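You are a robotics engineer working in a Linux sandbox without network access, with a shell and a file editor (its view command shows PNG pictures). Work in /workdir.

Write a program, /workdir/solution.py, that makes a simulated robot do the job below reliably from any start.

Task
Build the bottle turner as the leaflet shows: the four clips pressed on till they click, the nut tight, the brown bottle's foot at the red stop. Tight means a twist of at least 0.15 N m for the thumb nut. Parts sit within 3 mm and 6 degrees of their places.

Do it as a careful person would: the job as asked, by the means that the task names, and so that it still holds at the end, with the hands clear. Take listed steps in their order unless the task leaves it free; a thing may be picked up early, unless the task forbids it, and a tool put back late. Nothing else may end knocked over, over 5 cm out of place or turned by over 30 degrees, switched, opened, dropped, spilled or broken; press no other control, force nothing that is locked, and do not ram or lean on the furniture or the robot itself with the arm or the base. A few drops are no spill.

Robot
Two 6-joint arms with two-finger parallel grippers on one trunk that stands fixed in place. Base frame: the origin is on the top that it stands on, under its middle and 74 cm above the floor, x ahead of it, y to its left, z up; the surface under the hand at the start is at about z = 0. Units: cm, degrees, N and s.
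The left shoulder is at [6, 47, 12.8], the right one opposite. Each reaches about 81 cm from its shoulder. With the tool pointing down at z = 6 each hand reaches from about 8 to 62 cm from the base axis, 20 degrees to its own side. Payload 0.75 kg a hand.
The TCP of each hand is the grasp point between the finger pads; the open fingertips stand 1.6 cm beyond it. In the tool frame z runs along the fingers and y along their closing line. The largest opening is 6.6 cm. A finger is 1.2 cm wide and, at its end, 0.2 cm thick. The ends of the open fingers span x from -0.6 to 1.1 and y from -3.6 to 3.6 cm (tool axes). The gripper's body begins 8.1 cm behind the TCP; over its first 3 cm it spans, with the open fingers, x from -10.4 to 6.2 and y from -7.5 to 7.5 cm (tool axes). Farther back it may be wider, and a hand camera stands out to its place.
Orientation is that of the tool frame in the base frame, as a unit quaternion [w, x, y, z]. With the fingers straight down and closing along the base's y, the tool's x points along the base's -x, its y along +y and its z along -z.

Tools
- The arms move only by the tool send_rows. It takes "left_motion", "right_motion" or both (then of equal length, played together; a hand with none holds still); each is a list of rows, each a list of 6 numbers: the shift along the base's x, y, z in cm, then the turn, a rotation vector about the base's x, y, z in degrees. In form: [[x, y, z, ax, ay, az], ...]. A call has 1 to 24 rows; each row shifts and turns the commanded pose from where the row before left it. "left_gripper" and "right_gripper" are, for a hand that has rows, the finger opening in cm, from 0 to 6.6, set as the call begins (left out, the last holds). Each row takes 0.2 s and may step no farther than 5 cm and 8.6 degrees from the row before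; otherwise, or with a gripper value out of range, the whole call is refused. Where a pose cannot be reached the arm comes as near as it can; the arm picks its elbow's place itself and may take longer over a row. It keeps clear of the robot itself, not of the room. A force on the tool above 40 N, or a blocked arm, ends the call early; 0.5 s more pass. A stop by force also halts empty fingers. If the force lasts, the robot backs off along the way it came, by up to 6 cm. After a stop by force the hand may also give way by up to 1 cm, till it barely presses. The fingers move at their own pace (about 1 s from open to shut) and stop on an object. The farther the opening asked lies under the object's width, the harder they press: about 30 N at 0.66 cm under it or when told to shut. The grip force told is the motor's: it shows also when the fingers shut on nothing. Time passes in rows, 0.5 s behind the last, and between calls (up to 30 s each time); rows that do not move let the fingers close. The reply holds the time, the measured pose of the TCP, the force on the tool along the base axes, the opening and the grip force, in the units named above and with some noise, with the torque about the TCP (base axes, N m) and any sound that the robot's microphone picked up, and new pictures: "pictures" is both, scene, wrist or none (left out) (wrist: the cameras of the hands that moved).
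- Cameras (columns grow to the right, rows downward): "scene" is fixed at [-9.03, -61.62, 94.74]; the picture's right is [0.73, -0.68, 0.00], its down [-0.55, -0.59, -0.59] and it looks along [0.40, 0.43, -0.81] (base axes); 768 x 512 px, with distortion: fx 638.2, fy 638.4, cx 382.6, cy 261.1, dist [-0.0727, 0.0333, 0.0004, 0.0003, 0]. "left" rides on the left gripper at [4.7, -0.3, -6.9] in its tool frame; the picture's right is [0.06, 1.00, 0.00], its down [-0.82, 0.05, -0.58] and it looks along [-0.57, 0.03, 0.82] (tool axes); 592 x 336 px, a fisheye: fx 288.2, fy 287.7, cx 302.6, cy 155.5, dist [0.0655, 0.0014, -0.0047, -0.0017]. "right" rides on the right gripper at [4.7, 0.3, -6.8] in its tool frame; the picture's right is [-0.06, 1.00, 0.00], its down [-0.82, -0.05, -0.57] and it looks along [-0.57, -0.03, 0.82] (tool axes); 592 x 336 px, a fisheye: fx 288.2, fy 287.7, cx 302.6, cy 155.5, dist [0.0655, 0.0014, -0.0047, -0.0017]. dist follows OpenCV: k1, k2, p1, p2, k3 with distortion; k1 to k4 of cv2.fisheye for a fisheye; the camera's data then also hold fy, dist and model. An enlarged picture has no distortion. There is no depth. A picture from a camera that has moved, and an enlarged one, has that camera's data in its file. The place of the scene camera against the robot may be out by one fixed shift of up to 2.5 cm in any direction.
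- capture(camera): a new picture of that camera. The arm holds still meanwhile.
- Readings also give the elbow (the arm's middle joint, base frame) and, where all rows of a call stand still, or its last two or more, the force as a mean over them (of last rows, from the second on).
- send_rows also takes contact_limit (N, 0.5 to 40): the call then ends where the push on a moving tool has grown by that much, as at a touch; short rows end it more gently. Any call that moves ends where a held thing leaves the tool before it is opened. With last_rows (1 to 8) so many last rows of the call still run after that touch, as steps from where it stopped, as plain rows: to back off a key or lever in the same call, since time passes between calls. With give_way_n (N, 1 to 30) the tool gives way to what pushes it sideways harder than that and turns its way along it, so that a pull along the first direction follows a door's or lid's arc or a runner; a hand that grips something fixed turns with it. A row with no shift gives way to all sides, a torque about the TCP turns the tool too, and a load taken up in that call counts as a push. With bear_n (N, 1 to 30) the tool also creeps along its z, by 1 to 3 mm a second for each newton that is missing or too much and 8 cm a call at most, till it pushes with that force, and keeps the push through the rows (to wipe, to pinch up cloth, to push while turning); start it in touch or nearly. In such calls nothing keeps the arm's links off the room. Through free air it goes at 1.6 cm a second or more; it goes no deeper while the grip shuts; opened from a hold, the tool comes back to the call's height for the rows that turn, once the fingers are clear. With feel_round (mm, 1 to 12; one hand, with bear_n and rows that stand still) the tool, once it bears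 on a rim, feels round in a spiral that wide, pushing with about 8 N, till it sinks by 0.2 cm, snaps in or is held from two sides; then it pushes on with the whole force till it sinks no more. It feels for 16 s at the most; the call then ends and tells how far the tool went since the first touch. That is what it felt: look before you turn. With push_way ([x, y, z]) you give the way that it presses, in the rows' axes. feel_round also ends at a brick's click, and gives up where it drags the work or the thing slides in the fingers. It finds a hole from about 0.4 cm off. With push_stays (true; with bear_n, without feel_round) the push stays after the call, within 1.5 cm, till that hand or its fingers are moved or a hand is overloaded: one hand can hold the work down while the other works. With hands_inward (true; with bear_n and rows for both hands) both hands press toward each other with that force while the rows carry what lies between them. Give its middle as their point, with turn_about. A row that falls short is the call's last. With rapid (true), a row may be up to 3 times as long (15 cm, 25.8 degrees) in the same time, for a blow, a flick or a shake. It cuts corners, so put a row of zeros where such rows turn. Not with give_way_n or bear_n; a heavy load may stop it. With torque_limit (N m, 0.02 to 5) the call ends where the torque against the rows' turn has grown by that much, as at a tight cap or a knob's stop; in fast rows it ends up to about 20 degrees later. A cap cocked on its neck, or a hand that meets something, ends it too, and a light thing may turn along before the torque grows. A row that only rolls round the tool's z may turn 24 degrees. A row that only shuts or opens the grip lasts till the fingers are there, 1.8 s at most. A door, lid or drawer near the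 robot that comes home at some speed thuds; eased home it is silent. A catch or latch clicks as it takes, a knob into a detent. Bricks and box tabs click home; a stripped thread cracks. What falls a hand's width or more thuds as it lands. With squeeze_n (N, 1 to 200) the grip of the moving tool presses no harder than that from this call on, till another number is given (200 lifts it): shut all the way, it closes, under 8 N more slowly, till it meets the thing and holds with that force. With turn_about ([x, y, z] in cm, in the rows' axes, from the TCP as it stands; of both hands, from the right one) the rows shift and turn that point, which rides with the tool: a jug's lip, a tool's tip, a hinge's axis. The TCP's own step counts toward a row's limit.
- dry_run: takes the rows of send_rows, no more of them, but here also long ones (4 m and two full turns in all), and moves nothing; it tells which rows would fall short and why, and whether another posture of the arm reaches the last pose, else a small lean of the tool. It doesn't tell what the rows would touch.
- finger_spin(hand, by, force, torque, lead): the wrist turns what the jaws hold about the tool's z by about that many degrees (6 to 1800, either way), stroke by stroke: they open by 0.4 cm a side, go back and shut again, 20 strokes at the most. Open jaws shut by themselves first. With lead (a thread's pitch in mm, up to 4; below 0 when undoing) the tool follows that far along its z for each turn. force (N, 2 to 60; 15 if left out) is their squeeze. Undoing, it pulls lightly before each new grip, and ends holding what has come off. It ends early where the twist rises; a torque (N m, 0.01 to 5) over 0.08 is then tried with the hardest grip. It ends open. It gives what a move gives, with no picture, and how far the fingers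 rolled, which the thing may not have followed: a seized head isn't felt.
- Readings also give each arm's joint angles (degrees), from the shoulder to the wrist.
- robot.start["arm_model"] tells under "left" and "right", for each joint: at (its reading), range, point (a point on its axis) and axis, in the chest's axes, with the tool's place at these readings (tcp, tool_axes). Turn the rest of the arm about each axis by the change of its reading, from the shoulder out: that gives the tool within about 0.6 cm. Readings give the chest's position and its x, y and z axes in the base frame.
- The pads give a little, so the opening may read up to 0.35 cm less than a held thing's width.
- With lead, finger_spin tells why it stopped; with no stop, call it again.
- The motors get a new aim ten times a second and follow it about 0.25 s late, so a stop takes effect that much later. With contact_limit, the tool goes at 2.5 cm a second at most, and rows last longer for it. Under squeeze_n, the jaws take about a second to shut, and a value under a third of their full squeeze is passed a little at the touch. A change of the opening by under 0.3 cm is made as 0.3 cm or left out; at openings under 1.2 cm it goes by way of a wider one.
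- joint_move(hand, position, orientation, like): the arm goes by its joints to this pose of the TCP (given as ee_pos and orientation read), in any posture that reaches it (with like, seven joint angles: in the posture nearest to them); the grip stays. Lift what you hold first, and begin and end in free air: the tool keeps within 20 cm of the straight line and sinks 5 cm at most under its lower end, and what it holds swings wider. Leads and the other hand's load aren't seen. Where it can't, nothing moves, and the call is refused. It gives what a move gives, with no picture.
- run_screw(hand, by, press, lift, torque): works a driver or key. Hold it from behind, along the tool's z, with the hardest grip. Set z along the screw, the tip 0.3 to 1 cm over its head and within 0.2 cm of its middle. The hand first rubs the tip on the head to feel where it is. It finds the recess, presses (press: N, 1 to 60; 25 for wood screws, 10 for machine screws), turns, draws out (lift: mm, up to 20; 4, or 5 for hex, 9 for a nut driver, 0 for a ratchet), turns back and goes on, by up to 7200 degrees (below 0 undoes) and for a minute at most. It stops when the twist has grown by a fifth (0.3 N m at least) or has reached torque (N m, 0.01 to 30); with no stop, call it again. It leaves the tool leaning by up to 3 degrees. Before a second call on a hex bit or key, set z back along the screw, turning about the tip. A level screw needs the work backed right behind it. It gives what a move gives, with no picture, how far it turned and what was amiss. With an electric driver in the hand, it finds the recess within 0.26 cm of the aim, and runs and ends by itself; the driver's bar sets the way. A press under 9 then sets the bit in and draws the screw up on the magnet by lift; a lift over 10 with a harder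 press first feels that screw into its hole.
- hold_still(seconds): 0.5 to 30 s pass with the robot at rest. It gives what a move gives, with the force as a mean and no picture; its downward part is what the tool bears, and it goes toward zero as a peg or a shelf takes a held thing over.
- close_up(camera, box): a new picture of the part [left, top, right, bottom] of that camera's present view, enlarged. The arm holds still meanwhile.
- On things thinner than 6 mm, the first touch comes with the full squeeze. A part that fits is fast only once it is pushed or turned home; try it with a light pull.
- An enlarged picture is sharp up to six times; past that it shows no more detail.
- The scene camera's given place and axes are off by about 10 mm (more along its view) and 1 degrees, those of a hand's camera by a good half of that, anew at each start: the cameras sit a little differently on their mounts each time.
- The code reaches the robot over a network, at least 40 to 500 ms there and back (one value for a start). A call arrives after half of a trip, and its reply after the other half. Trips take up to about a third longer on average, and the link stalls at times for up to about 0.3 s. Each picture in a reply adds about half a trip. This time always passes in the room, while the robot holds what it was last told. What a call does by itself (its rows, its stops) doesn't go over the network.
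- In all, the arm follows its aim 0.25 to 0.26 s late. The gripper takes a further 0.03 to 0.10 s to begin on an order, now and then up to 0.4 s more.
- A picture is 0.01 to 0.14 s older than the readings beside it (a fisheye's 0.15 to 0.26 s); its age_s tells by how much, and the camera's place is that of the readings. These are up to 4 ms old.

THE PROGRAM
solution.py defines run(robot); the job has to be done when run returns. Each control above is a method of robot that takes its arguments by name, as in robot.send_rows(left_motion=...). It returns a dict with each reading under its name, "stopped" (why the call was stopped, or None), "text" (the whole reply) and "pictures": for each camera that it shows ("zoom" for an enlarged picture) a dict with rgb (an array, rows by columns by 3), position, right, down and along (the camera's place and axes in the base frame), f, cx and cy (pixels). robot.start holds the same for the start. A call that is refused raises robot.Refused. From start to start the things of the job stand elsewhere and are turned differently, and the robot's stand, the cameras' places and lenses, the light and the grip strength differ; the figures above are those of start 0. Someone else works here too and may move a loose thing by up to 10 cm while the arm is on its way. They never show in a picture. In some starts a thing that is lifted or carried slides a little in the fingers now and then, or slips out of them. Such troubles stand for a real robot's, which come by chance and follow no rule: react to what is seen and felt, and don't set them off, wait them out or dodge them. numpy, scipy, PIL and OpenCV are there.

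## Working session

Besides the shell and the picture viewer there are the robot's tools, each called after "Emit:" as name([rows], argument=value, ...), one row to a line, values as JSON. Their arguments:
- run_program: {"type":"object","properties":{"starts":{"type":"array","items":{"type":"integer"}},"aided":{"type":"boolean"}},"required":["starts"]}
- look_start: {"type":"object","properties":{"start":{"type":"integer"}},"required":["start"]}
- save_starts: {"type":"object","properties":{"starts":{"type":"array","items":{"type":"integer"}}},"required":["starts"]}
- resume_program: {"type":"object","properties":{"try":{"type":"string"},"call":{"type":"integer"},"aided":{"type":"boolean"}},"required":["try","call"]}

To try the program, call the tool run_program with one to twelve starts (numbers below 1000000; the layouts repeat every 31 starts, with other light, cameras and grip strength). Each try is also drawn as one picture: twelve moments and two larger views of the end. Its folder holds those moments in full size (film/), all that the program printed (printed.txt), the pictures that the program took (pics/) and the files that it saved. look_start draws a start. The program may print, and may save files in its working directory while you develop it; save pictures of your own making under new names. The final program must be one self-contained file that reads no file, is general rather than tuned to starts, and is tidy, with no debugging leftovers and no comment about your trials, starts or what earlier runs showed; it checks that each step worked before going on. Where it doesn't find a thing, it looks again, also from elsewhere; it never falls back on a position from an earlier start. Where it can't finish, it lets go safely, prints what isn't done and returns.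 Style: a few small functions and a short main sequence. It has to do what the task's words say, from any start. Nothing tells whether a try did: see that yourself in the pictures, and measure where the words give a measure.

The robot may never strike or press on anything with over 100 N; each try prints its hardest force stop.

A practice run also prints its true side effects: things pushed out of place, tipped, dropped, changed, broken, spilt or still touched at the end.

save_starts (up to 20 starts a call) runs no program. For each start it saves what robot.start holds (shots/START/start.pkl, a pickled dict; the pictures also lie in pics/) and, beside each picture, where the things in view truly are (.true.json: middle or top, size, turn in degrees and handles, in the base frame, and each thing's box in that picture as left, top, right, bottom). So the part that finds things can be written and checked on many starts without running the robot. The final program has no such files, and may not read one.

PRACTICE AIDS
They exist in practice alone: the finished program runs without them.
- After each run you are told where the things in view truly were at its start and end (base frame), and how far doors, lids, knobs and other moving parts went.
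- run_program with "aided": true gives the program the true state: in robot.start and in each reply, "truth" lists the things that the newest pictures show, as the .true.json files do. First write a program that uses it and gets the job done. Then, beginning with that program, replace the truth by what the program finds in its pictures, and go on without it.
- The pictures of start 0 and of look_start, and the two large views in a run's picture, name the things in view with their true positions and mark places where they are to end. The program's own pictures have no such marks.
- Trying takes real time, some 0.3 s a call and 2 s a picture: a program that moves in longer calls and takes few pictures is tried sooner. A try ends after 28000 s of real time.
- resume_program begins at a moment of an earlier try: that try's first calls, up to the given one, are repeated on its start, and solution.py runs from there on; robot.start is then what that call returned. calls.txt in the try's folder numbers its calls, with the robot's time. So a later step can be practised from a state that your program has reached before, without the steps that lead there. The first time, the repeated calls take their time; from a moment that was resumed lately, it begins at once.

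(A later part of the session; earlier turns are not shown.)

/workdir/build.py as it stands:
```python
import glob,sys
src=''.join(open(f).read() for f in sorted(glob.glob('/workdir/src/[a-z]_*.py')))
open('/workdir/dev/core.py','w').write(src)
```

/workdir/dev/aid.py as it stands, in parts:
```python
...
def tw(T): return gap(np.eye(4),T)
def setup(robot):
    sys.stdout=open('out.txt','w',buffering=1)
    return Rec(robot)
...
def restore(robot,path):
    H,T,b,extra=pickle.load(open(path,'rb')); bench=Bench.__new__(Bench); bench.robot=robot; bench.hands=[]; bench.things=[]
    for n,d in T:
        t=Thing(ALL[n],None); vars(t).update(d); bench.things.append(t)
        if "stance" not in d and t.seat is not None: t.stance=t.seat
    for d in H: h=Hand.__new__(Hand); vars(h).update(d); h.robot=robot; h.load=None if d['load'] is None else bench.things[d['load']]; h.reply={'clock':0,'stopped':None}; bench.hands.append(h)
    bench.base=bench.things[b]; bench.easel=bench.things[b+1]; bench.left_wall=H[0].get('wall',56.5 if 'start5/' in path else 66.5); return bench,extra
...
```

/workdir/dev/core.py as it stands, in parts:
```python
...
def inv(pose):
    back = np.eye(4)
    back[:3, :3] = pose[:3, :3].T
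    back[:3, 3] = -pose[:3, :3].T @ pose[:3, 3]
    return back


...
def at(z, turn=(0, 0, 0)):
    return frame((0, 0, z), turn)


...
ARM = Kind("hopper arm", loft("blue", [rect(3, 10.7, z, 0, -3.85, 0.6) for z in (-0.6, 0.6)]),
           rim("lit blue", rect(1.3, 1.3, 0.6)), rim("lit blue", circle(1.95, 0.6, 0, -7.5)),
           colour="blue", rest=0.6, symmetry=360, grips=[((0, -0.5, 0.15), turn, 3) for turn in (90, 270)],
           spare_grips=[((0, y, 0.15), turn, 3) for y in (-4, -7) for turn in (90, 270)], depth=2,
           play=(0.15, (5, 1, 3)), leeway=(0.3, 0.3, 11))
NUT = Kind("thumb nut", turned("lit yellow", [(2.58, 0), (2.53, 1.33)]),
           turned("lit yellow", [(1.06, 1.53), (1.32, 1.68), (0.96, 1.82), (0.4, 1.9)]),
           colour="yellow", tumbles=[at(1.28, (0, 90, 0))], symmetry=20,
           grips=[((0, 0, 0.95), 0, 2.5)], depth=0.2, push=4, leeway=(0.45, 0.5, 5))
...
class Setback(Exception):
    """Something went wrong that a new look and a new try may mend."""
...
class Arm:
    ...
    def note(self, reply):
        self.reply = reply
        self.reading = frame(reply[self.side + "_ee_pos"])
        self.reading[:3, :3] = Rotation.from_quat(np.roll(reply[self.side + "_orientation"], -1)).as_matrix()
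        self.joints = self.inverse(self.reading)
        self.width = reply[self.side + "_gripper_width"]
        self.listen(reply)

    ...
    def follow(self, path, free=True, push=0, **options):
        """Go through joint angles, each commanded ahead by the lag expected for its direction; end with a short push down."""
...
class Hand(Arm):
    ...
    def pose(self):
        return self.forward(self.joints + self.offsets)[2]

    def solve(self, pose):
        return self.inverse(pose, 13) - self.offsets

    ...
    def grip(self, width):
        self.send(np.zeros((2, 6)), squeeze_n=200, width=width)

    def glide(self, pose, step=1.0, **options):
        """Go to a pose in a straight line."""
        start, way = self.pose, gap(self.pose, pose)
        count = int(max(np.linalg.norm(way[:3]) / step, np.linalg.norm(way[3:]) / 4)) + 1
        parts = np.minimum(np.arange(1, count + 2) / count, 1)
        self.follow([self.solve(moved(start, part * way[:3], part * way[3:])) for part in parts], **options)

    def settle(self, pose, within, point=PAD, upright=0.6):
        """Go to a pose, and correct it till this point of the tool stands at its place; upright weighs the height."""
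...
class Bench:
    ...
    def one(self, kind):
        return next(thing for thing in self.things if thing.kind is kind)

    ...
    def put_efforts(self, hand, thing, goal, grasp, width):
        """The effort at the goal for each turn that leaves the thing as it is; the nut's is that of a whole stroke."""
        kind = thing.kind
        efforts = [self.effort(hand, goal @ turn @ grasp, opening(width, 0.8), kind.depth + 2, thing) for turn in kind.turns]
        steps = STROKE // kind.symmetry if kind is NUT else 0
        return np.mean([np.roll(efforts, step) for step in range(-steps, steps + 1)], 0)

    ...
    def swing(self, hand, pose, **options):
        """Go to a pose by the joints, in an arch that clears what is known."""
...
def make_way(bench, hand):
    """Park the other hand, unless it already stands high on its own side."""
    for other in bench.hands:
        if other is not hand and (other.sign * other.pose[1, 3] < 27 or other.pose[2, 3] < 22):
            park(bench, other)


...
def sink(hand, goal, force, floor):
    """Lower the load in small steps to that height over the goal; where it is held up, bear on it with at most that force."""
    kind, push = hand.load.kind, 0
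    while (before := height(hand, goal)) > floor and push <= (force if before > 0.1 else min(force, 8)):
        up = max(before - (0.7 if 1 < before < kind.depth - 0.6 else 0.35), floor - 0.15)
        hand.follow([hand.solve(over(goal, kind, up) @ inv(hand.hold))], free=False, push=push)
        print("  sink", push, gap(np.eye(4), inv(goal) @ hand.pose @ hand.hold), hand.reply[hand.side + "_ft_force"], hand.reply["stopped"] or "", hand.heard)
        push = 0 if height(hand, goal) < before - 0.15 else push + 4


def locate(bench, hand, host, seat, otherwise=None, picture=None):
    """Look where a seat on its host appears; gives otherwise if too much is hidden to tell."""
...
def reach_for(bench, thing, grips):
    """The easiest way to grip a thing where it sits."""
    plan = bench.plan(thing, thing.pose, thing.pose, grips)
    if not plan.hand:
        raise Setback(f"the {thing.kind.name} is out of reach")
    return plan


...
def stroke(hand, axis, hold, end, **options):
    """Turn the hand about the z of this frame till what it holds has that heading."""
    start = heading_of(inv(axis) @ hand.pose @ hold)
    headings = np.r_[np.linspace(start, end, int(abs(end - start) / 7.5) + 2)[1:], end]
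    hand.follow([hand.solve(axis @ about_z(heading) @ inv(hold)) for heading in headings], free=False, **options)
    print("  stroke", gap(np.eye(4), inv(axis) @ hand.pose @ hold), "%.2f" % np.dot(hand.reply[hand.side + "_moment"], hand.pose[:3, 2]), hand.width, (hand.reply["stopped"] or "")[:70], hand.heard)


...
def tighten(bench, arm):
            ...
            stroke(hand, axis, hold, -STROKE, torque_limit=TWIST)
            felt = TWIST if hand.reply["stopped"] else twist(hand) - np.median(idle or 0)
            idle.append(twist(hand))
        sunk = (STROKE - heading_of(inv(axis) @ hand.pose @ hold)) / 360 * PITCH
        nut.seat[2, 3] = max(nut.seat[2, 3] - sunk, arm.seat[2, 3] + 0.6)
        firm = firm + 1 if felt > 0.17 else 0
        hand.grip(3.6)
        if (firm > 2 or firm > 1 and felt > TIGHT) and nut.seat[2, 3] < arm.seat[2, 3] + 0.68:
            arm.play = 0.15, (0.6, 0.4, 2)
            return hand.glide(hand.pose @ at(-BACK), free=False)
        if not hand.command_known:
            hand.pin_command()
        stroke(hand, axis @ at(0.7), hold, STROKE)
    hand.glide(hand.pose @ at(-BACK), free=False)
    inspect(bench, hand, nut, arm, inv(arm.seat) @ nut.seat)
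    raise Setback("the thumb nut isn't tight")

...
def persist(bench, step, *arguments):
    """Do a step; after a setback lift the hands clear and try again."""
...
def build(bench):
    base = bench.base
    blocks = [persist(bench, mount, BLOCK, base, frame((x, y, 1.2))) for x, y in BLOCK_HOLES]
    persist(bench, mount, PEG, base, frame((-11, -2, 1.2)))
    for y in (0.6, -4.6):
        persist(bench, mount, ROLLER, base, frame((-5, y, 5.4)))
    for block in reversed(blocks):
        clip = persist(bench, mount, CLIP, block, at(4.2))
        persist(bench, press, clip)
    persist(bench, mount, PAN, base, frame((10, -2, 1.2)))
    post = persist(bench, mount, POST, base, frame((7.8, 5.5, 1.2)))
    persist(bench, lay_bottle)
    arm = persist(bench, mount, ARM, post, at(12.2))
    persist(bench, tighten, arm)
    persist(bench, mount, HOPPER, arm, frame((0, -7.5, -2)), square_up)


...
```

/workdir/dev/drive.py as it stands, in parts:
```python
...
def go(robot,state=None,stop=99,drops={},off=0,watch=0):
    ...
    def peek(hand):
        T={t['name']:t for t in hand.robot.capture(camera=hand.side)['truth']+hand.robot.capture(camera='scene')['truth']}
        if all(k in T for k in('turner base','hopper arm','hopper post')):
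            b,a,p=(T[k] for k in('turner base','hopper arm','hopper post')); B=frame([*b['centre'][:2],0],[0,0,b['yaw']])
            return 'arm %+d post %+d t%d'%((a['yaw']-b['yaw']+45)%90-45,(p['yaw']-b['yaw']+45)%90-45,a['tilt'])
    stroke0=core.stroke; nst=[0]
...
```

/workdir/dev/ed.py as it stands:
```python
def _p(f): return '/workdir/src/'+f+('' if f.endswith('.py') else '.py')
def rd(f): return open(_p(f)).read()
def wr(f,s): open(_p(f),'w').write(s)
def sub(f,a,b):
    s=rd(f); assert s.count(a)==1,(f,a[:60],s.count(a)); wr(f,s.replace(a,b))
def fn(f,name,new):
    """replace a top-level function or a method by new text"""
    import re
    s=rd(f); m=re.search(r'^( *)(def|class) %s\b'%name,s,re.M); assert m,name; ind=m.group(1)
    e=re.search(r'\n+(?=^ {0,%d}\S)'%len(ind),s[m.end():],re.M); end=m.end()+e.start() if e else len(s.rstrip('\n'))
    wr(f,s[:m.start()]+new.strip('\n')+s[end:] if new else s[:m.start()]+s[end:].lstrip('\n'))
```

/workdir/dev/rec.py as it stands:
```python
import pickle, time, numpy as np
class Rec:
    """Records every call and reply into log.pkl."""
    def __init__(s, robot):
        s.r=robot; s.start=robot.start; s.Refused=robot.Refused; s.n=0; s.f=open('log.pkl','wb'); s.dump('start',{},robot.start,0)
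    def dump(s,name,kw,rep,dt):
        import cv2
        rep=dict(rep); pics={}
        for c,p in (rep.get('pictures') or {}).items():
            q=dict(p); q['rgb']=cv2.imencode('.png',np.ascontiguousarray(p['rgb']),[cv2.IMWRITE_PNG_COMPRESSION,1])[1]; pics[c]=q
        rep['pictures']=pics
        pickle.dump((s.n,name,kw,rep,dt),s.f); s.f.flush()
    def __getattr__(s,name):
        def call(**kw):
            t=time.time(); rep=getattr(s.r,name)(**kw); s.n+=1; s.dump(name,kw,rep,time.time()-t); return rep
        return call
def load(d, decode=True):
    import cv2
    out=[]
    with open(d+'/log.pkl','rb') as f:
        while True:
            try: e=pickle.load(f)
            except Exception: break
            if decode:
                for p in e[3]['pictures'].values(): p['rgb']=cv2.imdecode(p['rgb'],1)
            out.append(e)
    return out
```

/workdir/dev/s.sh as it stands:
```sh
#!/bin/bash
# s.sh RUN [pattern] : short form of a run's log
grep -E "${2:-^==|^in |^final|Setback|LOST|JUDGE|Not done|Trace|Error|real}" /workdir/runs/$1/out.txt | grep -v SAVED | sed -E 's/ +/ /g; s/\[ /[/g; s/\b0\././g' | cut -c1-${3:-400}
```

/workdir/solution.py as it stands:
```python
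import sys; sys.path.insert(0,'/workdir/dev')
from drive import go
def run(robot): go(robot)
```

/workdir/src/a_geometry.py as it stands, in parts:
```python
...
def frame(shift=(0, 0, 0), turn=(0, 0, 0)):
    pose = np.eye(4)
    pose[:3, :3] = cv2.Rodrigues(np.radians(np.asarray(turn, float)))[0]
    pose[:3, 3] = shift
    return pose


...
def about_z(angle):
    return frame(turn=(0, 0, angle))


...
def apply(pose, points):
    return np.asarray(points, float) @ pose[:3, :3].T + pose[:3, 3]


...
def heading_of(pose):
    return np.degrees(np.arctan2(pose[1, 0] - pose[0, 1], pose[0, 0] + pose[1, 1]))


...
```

```bash
cd /workdir; sed -n '/SAVED .* 8 mount/,/SAVED .* 9 mount/p' runs/055_start168/out.txt | sed -E 's/ +/ /g; s/\[ /[/g; s/\b0\././g' | grep -v "settle\|hover\|sink" | cut -c1-150 | head -70; cat dev/r6.py; cd dev; python3 r6.py 055 | cut -c1-250
```

```text
== SAVED 231 8 mount 386.9 347.6
== take roller left cost .4 lean 0 2.8 4.4 [51.18 36.84 2.3 ] 386.9 231
see .99 .99 691 [.08 .05 -.21 -.15 -. .03]
see 1.00 .99 788 [-.04 .02 -.01 -.09 .03 . ]
grip 2.66 [-.03 .01 .01 .24 -.15 -.02]
== insert roller effort .1 241
LOST roller [29.55 12.95 11.5 ] None 
Setback: the roller slipped out of the fingers.
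scan left 66.50999999999999 [0]
scan left 66.50999999999999 [52]
scan left 66.50999999999999 [83]
Setback: no roller is found within reach.
scan left 66.50999999999999 [87]
== take roller left cost .4 lean 0 2.8 4.4 [51.43 36.95 2.3 ] 441.9 257
see 1.00 .99 700 [-.24 .01 -.25 -.17 .06 .01]
see 1.00 .99 788 [-.01 .02 .02 -.09 .01 -. ]
grip 2.66 [.05 -.02 .06 -.05 .11 -.12]
== insert roller effort .1 267
held .84 .83 848 [. .02 -.15 -.04 .06 -.05] 
base 1.00 1.00 .20 .11 [-.06 -.02 -.02 -.13 .19 -.02]
held .83 .83 849 [.01 . . -.01 -.04 -. ] 
base 1.00 1.00 .18 .07 [.01 .02 -.02 -.17 .25 .02]
held .84 .84 849 [. -. -. -.01 -. . ] 
base 1.00 1.00 .18 .06 [.02 -.01 -.01 -.15 .22 -. ]
held .83 .83 848 [-. -. -. -.01 .18 .01] 
base 1.00 1.00 .23 .07 [.01 .03 .02 -.17 .16 -.01]
in [.08 .05 -.01 .49 .02 -.05]
base 1.00 1.00 .35 .06 [.02 -.05 .02 -.16 .21 .01]
final .62 .78 698 [.07 .05 -.01 .31 -.05 -.05] .79 
== SAVED 290 9 mount 487.2 347.6
from aid import *
from rec import load
rows=[]
for d in sorted(glob.glob('../runs/%s_*'%sys.argv[1])):
    L=load(d,False); txt=open(d+'/out.txt').read(); sv={int(l.split()[3]):int(l.split()[2]) for l in txt.splitlines() if 'SAVED' in l}
    seq=[]
    for n,name,kw,rep,_ in L:
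        if not rep['pictures'] or n<sv.get(21,0)-1: continue
        T={t['name']:t for t in rep.get('truth') or []}
        if 'turner base' in T and 'hopper arm' in T and 'hopper post' in T:
            b=T['turner base']; B=frame([*b['centre'][:2],0],[0,0,b['yaw']]); a=T['hopper arm']; p=T['hopper post']
            seq.append((n,(a['yaw']-b['yaw']+45)%90-45,(p['yaw']-b['yaw']+45)%90-45,*(apply(inv(B),a['centre'])-[7.8,1.65,13.4])[:2],a['tilt']))
    seq=np.array(seq); h=seq[seq[:,0]>sv[22]]; t=seq[seq[:,0]<=sv[22]]
    print(d[-3:],'tighten',''.join('%+d'%v for v in t[:,1]),'| hopper',' '.join('%+d/%+d'%(v[1],v[2]) for v in h),'|',[l.split()[-1][:5] for l in txt.splitlines() if 'square up' in l])
    if len(h)>2: rows.append(np.r_[h[-3,1:5],h[-1,1:5]])
print(np.mean(rows,0))
146 tighten +0+0+0+0+0+0+0+0+0+0-2-2+0+0-1-1-2+0-1-1-2-2-1-2-1-2-2-1 | hopper -1/-1 -1/-1 -1/-1 -1/-1 -1/-1 -1/-1 -1/+0 -1/+0 | ['0.145']
147 tighten +0+0+0+0+0+0+0+0+0+0+0+0+0+0+0+0+0+0+0+0+0+0+0+0+0+0+0+0 | hopper -1/-1 -1/-1 -1/-1 -1/-1 -1/-1 -1/-1 +0/+0 +0/+0 | ['0.138']
148 tighten +0+0+0+0+0+0+0-1-1-1+0-1-1-1-1-1-1-1+0+0-2+0-1-2-1 | hopper -3/-1 -3/-1 -3/-1 -3/-1 -3/-1 -1/+0 -1/+1 -1/+1 | ['0.268']
150 tighten +0+0+0+0+0+0+0+0+0+0+0+0+0+0+0+0+0+0+0-1-1-1-1-1-1 | hopper -1/-1 -1/-1 -1/-1 -1/-1 -1/-1 -1/+0 -1/+0 -1/+0 | ['0.130']
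151 tighten +0+0+0+0+0+0+0-1-1+0+0+0+0+0+0+0+0+0-1-1-1-1-1-1-2 | hopper -2/-1 -2/-1 -2/-1 -2/-1 -2/-1 -2/-1 -2/+0 -2/+0 | ['0.283']
152 tighten +0+0+0+0+0+0+0+0+0+0+0+0+0+0+0+0+0+0-1-1-1-1-1-1-1 | hopper -2/-1 -2/-1 -2/-1 -2/-1 -2/-1 -1/-1 -1/+0 -1/+0 | ['0.122']
153 tighten +0+0+0+0+0+0+0+0+0+0+0+0-1-1-2-1-1-1-1-1-1+0-1+0-2-2-1-1-2-2-2 | hopper -3/-1 -3/-1 -3/-1 -3/-1 -3/-1 -2/+0 -2/+0 -2/+0 | ['0.221']
154 tighten +0+0+0+0+0+0+0+0+0+0+0+0-1+0+0+0+0+0+0+0+0-1-1-1-1-1-1-3-2 | hopper -3/-2 -3/-2 -3/-2 -3/-2 -3/-2 -3/-2 -1/+0 -1/+0 | ['0.330']
155 tighten +0+0+0+0+0+0+0+0+0-1-1-1+0+0+0+0+0+0-1-1-1-1-1-3-2 | hopper -2/+0 -2/+0 -2/+0 -2/+0 -2/+0 -2/+0 -2/+0 -2/+0 | ['0.259']
168 tighten +0+0+0+0+0+0+0-1-1+0-1-1-1+0+0-1-1+0-1-1-1-1-2-3-3 | hopper -5/-1 -5/-1 -5/-1 -5/-1 -5/-1 -4/+0 -4/+0 -4/+0 | ['0.680']
172 tighten +0+0+0+0+0+0+0-2-2+0+0+0+0+0+0+0+0-1-1-1-1-1-1-1-1 | hopper -2/-2 -2/-2 -2/-2 -2/-2 -2/-2 -2/-1 -1/+0 -1/+0 | ['0.121']
176 tighten +0+0+0+0+0+0+1-1-1+0+0-1+0+0-1+0-2-1-2-2-3-3-3-2-1 | hopper -1/+0 -1/+0 -1/+0 -1/+0 -1/+0 -1/+0 -1/+0 -1/+0 | ['0.061']
[-1.75 -0.58 -0.15 -0.15 -1.42  0.08 -0.07 -0.21]
```

View /workdir/runs/055_start168/film.png

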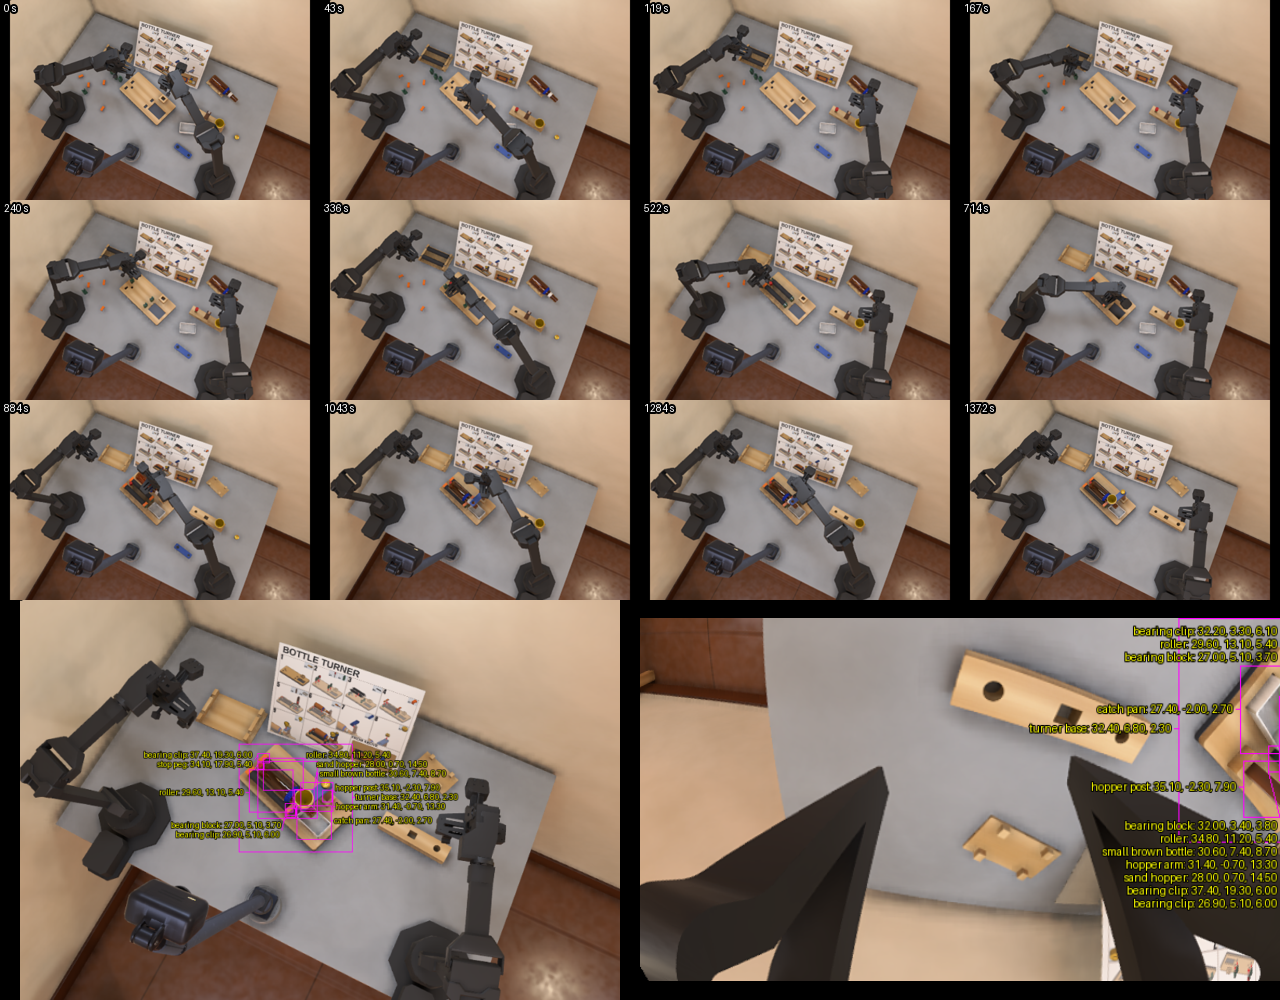

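```bash
cd /workdir; cat dev/x4.py; cat dev/aid.py; grep SAVED runs/055_start168/out.txt | tail -2; cat devsol.sh
```

```text
from aid import *
import traceback
def go(robot,state):
    robot=setup(robot); bench,done=restore(robot,'/workdir/runs/'+state); robot.n=int(state.split('_')[-1][:-4])
    for h in bench.hands: h.note(robot.start if 'right_ee_pos' in robot.start else robot.hold_still(seconds=.5))
    try:
        nut,arm=bench.one(NUT),bench.one(ARM); nut.pose=bench.base.pose@nut.seat
        plan=reach_for(bench,nut,NUT.grips); hand,hold=plan.hand,inv(plan.grasp)
        print('lean',np.degrees(np.arcsin(-plan.grasp[2,0])))
        seat=NUT.turns[np.argmin(bench.put_efforts(hand,nut,nut.pose,plan.grasp,plan.width))]
        make_way(bench,hand); bench.swing(hand,nut.pose@seat@about_z(20)@plan.grasp@at(-3),width=3.6)
        stud=locate(bench,hand,arm,np.eye(4),arm.pose)
        axis=stud@about_z(-heading_of(inv(bench.base.pose)@stud))@at(nut.seat[2,3]-arm.seat[2,3])@seat
        def read():
            hand.note(robot.hold_still(seconds=.5)); M=np.array(hand.reply[hand.side+'_moment'])
            return '%.0f:%.2f'%(heading_of(inv(axis)@hand.pose@hold),M@hand.pose[:3,2])
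        def turn(a): hand.follow([hand.solve(axis@about_z(a)@inv(hold))]*2,free=False); return read()
        for mode in ('slow','slow','stop','slow','back'):
            core.stroke(hand,axis@at(.7),hold,24); hand.settle(axis@about_z(24)@plan.grasp,.12); core.stroke(hand,axis,hold,20)
            out=[read()]; hand.grip(0); out.append(read())
            if mode=='slow': out+=[turn(a) for a in np.arange(18,-6,-2.)]
            if mode=='back': out+=[turn(a) for a in np.arange(22,56,2.)]
            if mode=='stop':
                core.stroke(hand,axis,hold,-60,torque_limit=TWIST); out+=[read(),read()]
            hand.grip(3.6); out.append(read()); print('##',mode,' '.join(out))
            if mode=='stop': hand.pin_command()
    except Exception: traceback.print_exc(file=sys.stdout)
import sys; sys.path[:0]=['/workdir/dev','/workdir']
from rec import Rec
import core
from core import *
np.set_printoptions(precision=2,suppress=True,linewidth=220)
KINDS={'stop peg':PEG,'bearing block':BLOCK,'roller':ROLLER,'bearing clip':CLIP,'hopper post':POST,'catch pan':PAN,'small brown bottle':BOTTLE,'hopper arm':ARM,'sand hopper':HOPPER}
def tw(T): return gap(np.eye(4),T)
def setup(robot):
    sys.stdout=open('out.txt','w',buffering=1)
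    return Rec(robot)
def from_truth(bench,T):
    b=[t for t in T if t['name']=='turner base'][0]; B=frame([*b['centre'][:2],0],[0,0,b['yaw']]); C=bench.base.pose@inv(B); print('world shift',tw(C))
    for t in T:
        if t['name'] in KINDS: k=KINDS[t['name']]; bench.add(k,C@frame([*t['centre'][:2],0],[0,0,t['yaw']])@k.rests[0])
def of(bench,kind): return [t for t in bench.things if t.kind is kind]
def compare(bench,T):
    b=[t for t in T if t['name']=='turner base'][0]; B=frame([*b['centre'][:2],0],[0,0,b['yaw']]); C=bench.base.pose@inv(B); print('world shift',tw(C))
    for t in T:
        if t['name'] in KINDS:
            k=KINDS[t['name']]; G=C@frame([*t['centre'][:2],0],[0,0,t['yaw']])@k.rests[0]
            ds=[gap(G,th.pose) for th in of(bench,k) if th.pose is not None]; print('  ',t['name'],min(ds,key=lambda d:np.linalg.norm(d[:2]))[[0,1,5]] if ds else None)

import pickle,os,glob
ALL={k.name:k for k in vars(core).values() if isinstance(k,Kind)}; ALL.update({k.name+'/s':k.support for k in list(ALL.values()) if k.support})
NAME={id(k):n for n,k in ALL.items()}
def save(bench,robot,tag,extra=None):
    H=[{k:v for k,v in vars(h).items() if k not in('robot','reply','load')} for h in bench.hands]
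    for d,h in zip(H,bench.hands): d['load']=bench.things.index(h.load) if h.load else None
    T=[(NAME[id(t.kind)],{k:v for k,v in vars(t).items() if k!='kind'}) for t in bench.things]
    H[0]['wall']=bench.left_wall; pickle.dump((H,T,bench.things.index(bench.base),extra),open('state_%d.pkl'%robot.n,'wb')); print('== SAVED',robot.n,tag,bench.hands[0].reply['clock'],bench.hands[1].reply['clock'])
def restore(robot,path):
    H,T,b,extra=pickle.load(open(path,'rb')); bench=Bench.__new__(Bench); bench.robot=robot; bench.hands=[]; bench.things=[]
    for n,d in T:
        t=Thing(ALL[n],None); vars(t).update(d); bench.things.append(t)
        if "stance" not in d and t.seat is not None: t.stance=t.seat
    for d in H: h=Hand.__new__(Hand); vars(h).update(d); h.robot=robot; h.load=None if d['load'] is None else bench.things[d['load']]; h.reply={'clock':0,'stopped':None}; bench.hands.append(h)
    bench.base=bench.things[b]; bench.easel=bench.things[b+1]; bench.left_wall=H[0].get('wall',56.5 if 'start5/' in path else 66.5); return bench,extra
def truth_rel(h,name):
    T=h.robot.capture(camera='scene')['truth']; b=[t for t in T if t['name']=='turner base']
    for t in T:
        if t['name']==name and b:
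            B=frame([*b[0]['centre'][:2],0],[0,0,b[0]['yaw']]); c=apply(inv(B),t['centre'])
            if abs(c[0])<17 and abs(c[1])<9: print('   TRUE',name,c,t['yaw']-b[0]['yaw'],t['tilt'],t['foot_top_z'])
== SAVED 636 21 tighten 967.7 1010.4
== SAVED 804 22 mount 967.7 1319.3
#!/bin/bash
# devsol.sh [args of go] : solution.py := dev wrapper
cd /workdir; python3 build.py
printf "import sys; sys.path.insert(0,'/workdir/dev')\nfrom drive import go\ndef run(robot): go(robot%s)\n" "${1:+,$1}" > solution.py
```

```bash
cd /workdir; cat > dev/x5.py <<'E'
from aid import *
import traceback
def go(robot,state):
    robot=setup(robot); bench,done=restore(robot,'/workdir/runs/'+state); robot.n=int(state.split('_')[-1][:-4])
    for h in bench.hands: h.note(robot.start if 'right_ee_pos' in robot.start else robot.hold_still(seconds=.5))
    def peek(hand):
        T={t['name']:t for t in robot.capture(camera=hand.side)['truth']+robot.capture(camera='scene')['truth']}
        b,a,p=(T[k] for k in('turner base','hopper arm','hopper post')); B=frame([*b['centre'][:2],0],[0,0,b['yaw']])
        return 'arm %+d post %+d t%d'%((a['yaw']-b['yaw']+45)%90-45,(p['yaw']-b['yaw']+45)%90-45,a['tilt']),apply(inv(B),a['centre'])-[7.8,1.65,13.4],b['centre'][:2],b['yaw']
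    try:
        nut,arm=bench.one(NUT),bench.one(ARM); print('stance',tw(inv(arm.seat)@arm.stance))
        plan=reach_for(bench,arm,[((0,-7.5,.15),t,3) for t in(90,270)]); hand,grasp=plan.hand,plan.turn@plan.grasp
        print('lean',np.degrees(np.arcsin(-plan.grasp[2,0])),plan.cost,hand.side)
        make_way(bench,hand); bench.swing(hand,arm.pose@grasp@at(-4),width=4.6)
        now=locate(bench,hand,arm,np.eye(4),arm.pose); print('stance',tw(inv(arm.seat)@arm.stance))
        hand.settle(now@grasp,.12); now=locate(bench,hand,arm,np.eye(4),now); print('stance',tw(inv(arm.seat)@arm.stance))
        hand.grip(0); print('##',hand.width,*peek(hand))
        for a in range(1,15):
            hand.follow([hand.solve(now@about_z(a)@grasp)]*2,free=False)
            F=np.array(hand.reply[hand.side+'_ft_force']); print('##',a,tw(inv(now@frame((0,-7.5,0)))@hand.pose@inv(grasp)@frame((0,-7.5,0))),now[:3,:3].T@F,*(p:=peek(hand)))
            if int(p[0].split()[1])>=1: break
        hand.grip(4.6); print('## open',*peek(hand)); hand.glide(hand.pose@at(-4),free=False); locate(bench,hand,arm,np.eye(4),now); print('stance',tw(inv(arm.seat)@arm.stance))
        plan=reach_for(bench,nut,NUT.grips); hand,hold=plan.hand,inv(plan.grasp)
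        seat=NUT.turns[np.argmin(bench.put_efforts(hand,nut,nut.pose,plan.grasp,plan.width))]
        make_way(bench,hand); bench.swing(hand,nut.pose@seat@about_z(20)@plan.grasp@at(-3),width=3.6)
        stud=locate(bench,hand,arm,np.eye(4),arm.pose)
        axis=stud@about_z(-heading_of(inv(bench.base.pose)@stud))@at(nut.seat[2,3]-arm.seat[2,3])@seat
        def read():
            hand.note(robot.hold_still(seconds=.5)); M=np.array(hand.reply[hand.side+'_moment'])
            return '%.0f:%.2f'%(heading_of(inv(axis)@hand.pose@hold),M@hand.pose[:3,2])
        def turn(a): hand.follow([hand.solve(axis@about_z(a)@inv(hold))]*2,free=False); return read()
        hand.settle(axis@about_z(24)@plan.grasp,.12); core.stroke(hand,axis,hold,20)
        out=[read()]; hand.grip(0); out.append(read()); out+=[turn(a) for a in np.arange(18,-6,-2.)]; hand.grip(3.6); print('##',*out); print(*peek(hand))
    except Exception: traceback.print_exc(file=sys.stdout)
E
printf "import sys; sys.path.insert(0,'/workdir/dev')\nfrom x5 import go\ndef run(robot): go(robot,'055_start168/state_804.pkl')\n" > solution.py
```

```text
(no output)
```

Emit:
resume_program(try="055_start168", call=804, aided=true)

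```text
start 168: the program ran to its end; ended at 1403 s after 79 calls; force stops 0; side effects: none; picture: runs/056_start168/film.png
truly, at the start (base frame, cm): turner base middle [32.4, 6.8, 2.3], turned -109.0 degrees; bearing block middle [38.2, 34.1, 2.5], turned -79.0 degrees; bearing block middle [19.4, 42.2, 2.5], turned -120.0 degrees; bearing block middle [35.8, 26.8, 2.5], turned -91.0 degrees; bearing block middle [36.1, 30.1, 2.5], turned -80.0 degrees; roller middle [44.9, 37.2, 2.3], turned -90.0 degrees; roller middle [51.3, 37.2, 2.3], turned -90.0 degrees; small brown bottle middle [56.2, -32.0, 3.7], turned -112.0 degrees; stop peg middle [36.5, -22.4, 4.7], turned 84.0 degrees; hopper post middle [35.8, -29.1, 7.2], turned -96.0 degrees; hopper arm middle [13.2, -25.0, 0.6], turned 168.0 degrees; sand hopper middle [34.9, -36.8, 3.7], turned 84.0 degrees; catch pan middle [25.9, -22.1, 1.5], turned -70.0 degrees; bearing clip middle [27.5, 50.6, 0.7], turned -128.0 degrees; bearing clip middle [24.6, 43.2, 0.7], turned -63.0 degrees; bearing clip middle [30.1, 35.4, 0.7], turned -68.0 degrees
truly, at the end (base frame, cm): turner base middle [32.4, 6.8, 2.3], turned -109.0 degrees; bearing block middle [37.4, 19.3, 3.7], turned -108.0 degrees; bearing block middle [32.0, 3.4, 3.8], turned -109.0 degrees; bearing block middle [27.0, 5.1, 3.7], turned -109.0 degrees; roller middle [34.8, 11.2, 5.4], turned -108.0 degrees; roller middle [29.6, 13.1, 5.4], turned 71.0 degrees; small brown bottle middle [30.6, 7.4, 8.7], turned -108.0 degrees; stop peg middle [34.1, 17.9, 5.4], turned 174.0 degrees; hopper post middle [35.1, -2.3, 7.9], turned -109.0 degrees; hopper arm middle [31.5, -0.9, 13.4], turned -111.0 degrees; sand hopper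 middle [34.9, -36.9, 3.7], turned 84.0 degrees; catch pan middle [27.4, -2.0, 2.7], turned -109.0 degrees; bearing clip middle [37.4, 19.3, 6.0], turned -109.0 degrees; bearing clip middle [32.2, 3.3, 6.1], turned -107.0 degrees; bearing clip middle [26.9, 5.1, 6.0], turned -111.0 degrees; bearing clip middle [32.4, 21.0, 6.0], turned 71.0 degrees
```

```bash
cd /workdir; sed -E 's/ +/ /g; s/\[ /[/g; s/\b0\././g' runs/056_start168/out.txt | cut -c1-260
```

```text
stance [-.08 -.18 -.09 . . -2.93]
lean 6.000000000000016 .1067700340881077 left
base .98 .98 .19 .06 [-.02 -.2 -.05 -.03 .18 -.17]
host .94 .88 669 .02 [-.05 .07 -.07 -.32 -. -5.02]
stance [-.05 .07 -.07 . . -5.02]
 settle 2 [-.06 -.09 .03]
base .96 .96 .17 .07 [-.04 .01 .01 -.02 .11 .06]
host .89 .86 833 .01 [-.04 .09 -.06 -.19 -.02 -5.18]
stance [-.04 .09 -.06 . . -5.18]
## 2.88 arm -5 post -1 t0 [-.35 .07 . ] [32.4, 6.8] -109.0
## 1 [.02 .12 -.11 .2 -.15 .81] [-9. -8.89 .7 ] arm -5 post -1 t0 [-.35 .07 . ] [32.4, 6.8] -109.0
## 2 [.2 .15 -.05 -.05 -.04 1.9 ] [-9.63 -10.17 -.41] arm -3 post +0 t0 [-.26 .1 . ] [32.4, 6.8] -109.0
## 3 [.26 .14 -.06 -.06 .04 2.38] [-8.11 -7.48 -.4 ] arm -3 post +1 t0 [-.26 .1 . ] [32.4, 6.8] -109.0
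## 4 [.42 .14 -.1 .08 -.02 3.55] [-9.52 -9.68 -.01] arm -2 post +2 t0 [-.13 .04 . ] [32.4, 6.8] -109.0
## 5 [.5 .15 -.11 .27 .22 3.79] [-11.73 -10.15 .2 ] arm -1 post +2 t0 [-.13 .04 . ] [32.4, 6.8] -109.0
## 6 [.6 .16 -.1 .16 .25 4.75] [-12.12 -11.21 .1 ] arm -1 post +2 t0 [-.04 .07 . ] [32.4, 6.8] -109.0
## 7 [.76 .21 -.08 -.05 .14 5.82] [-7.5 -6.65 -.5 ] arm +1 post +2 t0 [.06 .1 . ] [32.4, 6.8] -109.0
## open arm +0 post +2 t0 [-.04 .07 . ] [32.4, 6.8] -109.0
base .98 .98 .20 .07 [.04 -.01 .01 -.03 .12 -.01]
host .96 .91 671 .02 [-.04 .08 -.04 -.28 -.08 -.3 ]
stance [-.04 .08 -.04 . . -.3 ]
base .90 .92 .23 .04 [-.06 .21 .06 .05 .38 -.04]
host .89 .80 810 .03 [-.09 -.01 -.03 .03 -.12 -.01]
 settle 3 [-.04 -.15 -.03]
 stroke [.03 -.05 -.09 .01 .17 19.99] -.03 3.64 
## 20:-.03 20:-.04 18:-.03 17:-.15 15:-.12 12:-.12 10:-.07 8:.05 7:-.14 5:-.17 3:-.25 1:-.29 -1:-.33 -3:-.41
arm -2 post +0 t1 [-.23 .01 . ] [32.4, 6.8] -109.0
```

```bash
cd /workdir/dev; python3 - <<'E'
from ed import *
s=rd('i_work')
s=s.rstrip('\n')+'''


def straighten(bench, arm):
    """The nut drags the arm round as it bites: take the arm by its end and swing it back, a little past square for the play."""
    plan = reach_for(bench, arm, [((0, -7.5, 0.15), turn, 3) for turn in (90, 270)])
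    hand, grasp = plan.hand, plan.grasp
    make_way(bench, hand)
    bench.swing(hand, arm.pose @ grasp @ at(-4), width=plan.opening)
    for allowed in (1.5, 2.2, 3, 4):
        pose = locate(bench, hand, arm, np.eye(4), arm.pose)
        skew = heading_of(inv(arm.seat) @ arm.stance)
        print("skew %.1f" % skew, hand.side, "cost %.1f" % plan.cost)
        if abs(skew) < allowed:
            return
        hand.settle(pose @ grasp, 0.12)
        hand.grip(0)
        hand.glide(pose @ about_z(-skew - 2.5 * np.sign(skew)) @ grasp, 0.15, free=False)
        hand.grip(plan.opening)
        hand.glide(hand.pose @ at(-4), free=False)
    raise Setback("the hopper arm isn't square to the base")
'''
wr('i_work',s)
sub('i_work',"arm.play = 0.15, (0.6, 0.4, 2)","arm.play = 0.15, (0.6, 0.4, 3)")
sub('j_main',"""    persist(bench, tighten, arm)
""","""    persist(bench, tighten, arm)
    persist(bench, straighten, arm)
""")
E
cd ..; for s in 148 154 168 153 172; do grep SAVED runs/055_start$s/out.txt | tail -1; done
./devsol.sh "{168:'055_start168/state_804.pkl'}"; grep -n "def note\|def listen" -A3 dev/rec.py | head
```

```text
== SAVED 821 22 mount 898.6 1632.2
== SAVED 838 22 mount 1057.4 1461.6
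== SAVED 804 22 mount 967.7 1319.3
== SAVED 834 22 mount 1087.9 1603.5
== SAVED 811 22 mount 1458.9 1197.2
```

Emit:
resume_program(try="055_start168", call=804, aided=true)

```text
start 168: the program ran to its end; ended at 1408 s after 57 calls; force stops 0; side effects: none; picture: runs/057_start168/film.png
truly, at the start (base frame, cm): turner base middle [32.4, 6.8, 2.3], turned -109.0 degrees; bearing block middle [38.2, 34.1, 2.5], turned -79.0 degrees; bearing block middle [19.4, 42.2, 2.5], turned -120.0 degrees; bearing block middle [35.8, 26.8, 2.5], turned -91.0 degrees; bearing block middle [36.1, 30.1, 2.5], turned -80.0 degrees; roller middle [44.9, 37.2, 2.3], turned -90.0 degrees; roller middle [51.3, 37.2, 2.3], turned -90.0 degrees; small brown bottle middle [56.2, -32.0, 3.7], turned -112.0 degrees; stop peg middle [36.5, -22.4, 4.7], turned 84.0 degrees; hopper post middle [35.8, -29.1, 7.2], turned -96.0 degrees; hopper arm middle [13.2, -25.0, 0.6], turned 168.0 degrees; sand hopper middle [34.9, -36.8, 3.7], turned 84.0 degrees; catch pan middle [25.9, -22.1, 1.5], turned -70.0 degrees; bearing clip middle [27.5, 50.6, 0.7], turned -128.0 degrees; bearing clip middle [24.6, 43.2, 0.7], turned -63.0 degrees; bearing clip middle [30.1, 35.4, 0.7], turned -68.0 degrees
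truly, at the end (base frame, cm): turner base middle [32.4, 6.8, 2.3], turned -109.0 degrees; bearing block middle [37.4, 19.3, 3.7], turned -108.0 degrees; bearing block middle [32.4, 21.0, 3.7], turned -109.0 degrees; bearing block middle [32.0, 3.4, 3.8], turned -109.0 degrees; bearing block middle [27.0, 5.1, 3.7], turned -109.0 degrees; roller middle [34.8, 11.2, 5.4], turned -108.0 degrees; roller middle [29.6, 13.1, 5.4], turned 71.0 degrees; small brown bottle middle [30.6, 7.4, 8.7], turned -108.0 degrees; stop peg middle [34.1, 17.9, 5.4], turned 174.0 degrees; hopper post middle [35.1, -2.3, 7.9], turned -109.0 degrees; hopper arm middle [31.3, -1.0, 13.3], turned -110.0 degrees; sand hopper middle [27.9, 0.2, 14.5], turned 146.0 degrees; catch pan middle [27.4, -2.0, 2.7], turned -109.0 degrees; bearing clip middle [37.4, 19.3, 6.0], turned -109.0 degrees; bearing clip middle [32.2, 3.3, 6.1], turned -107.0 degrees; bearing clip middle [26.9, 5.1, 6.0], turned -111.0 degrees
```

```bash
cd /workdir; dev/s.sh 057_start168 "^==|skew|^host|square|JUDGE|Setback|Trace|Error|^final" 700
```

```text
host .94 .90 669 .02 [-.04 .07 -.06 -.26 -.04 -5.11]
skew -5.1 left cost .1
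host .95 .91 684 .02 [-.02 .06 -.05 -.2 -.05 .54]
skew .5 left cost .1
== take hopper right cost .1 lean 12 5 6.6 [34.7 -36.45 .5 ] 1325.4 816
== insert hopper effort .0 831
host .99 .89 470 .04 [-.07 .06 -.05 .16 -.11 .52]
host .99 .87 376 .04 [-.06 .04 -.05 .15 -.03 .43]
host 1.00 .88 396 .04 [-.06 .04 -.04 .19 -.04 .43]
host .99 .83 360 .04 [-.06 .02 -.03 .18 -.27 .39]
 square up .01371034007669935
host .98 .88 335 .04 [-.07 -.1 -.1 .15 -.08 -.56]
final .74 .81 415 [.05 .02 .05 .95 .17 . ] .81 
JUDGE(mm) 15 bloc -0,1,0 y1 t0; bloc -0,-0,0 y0 t0; bloc -1,1,1 y0 t4; bloc -0,0,0 y0 t1; roll 1,2,0 y1 t5; roll -0,-1,0 y0 t35; bott 1,1,0 y1 t1; peg -0,-0,0 t0; post -1,0,0 y0 t1; arm -1,-2,-1 y-1 t1; hopp -1,-1,-1 t1; pan -1,1,0 y0 t0; clip -0,1,-0 y0 t0; clip -0,-0,-0 y-2 t1; clip -0,-0,-0 y0 t0
```

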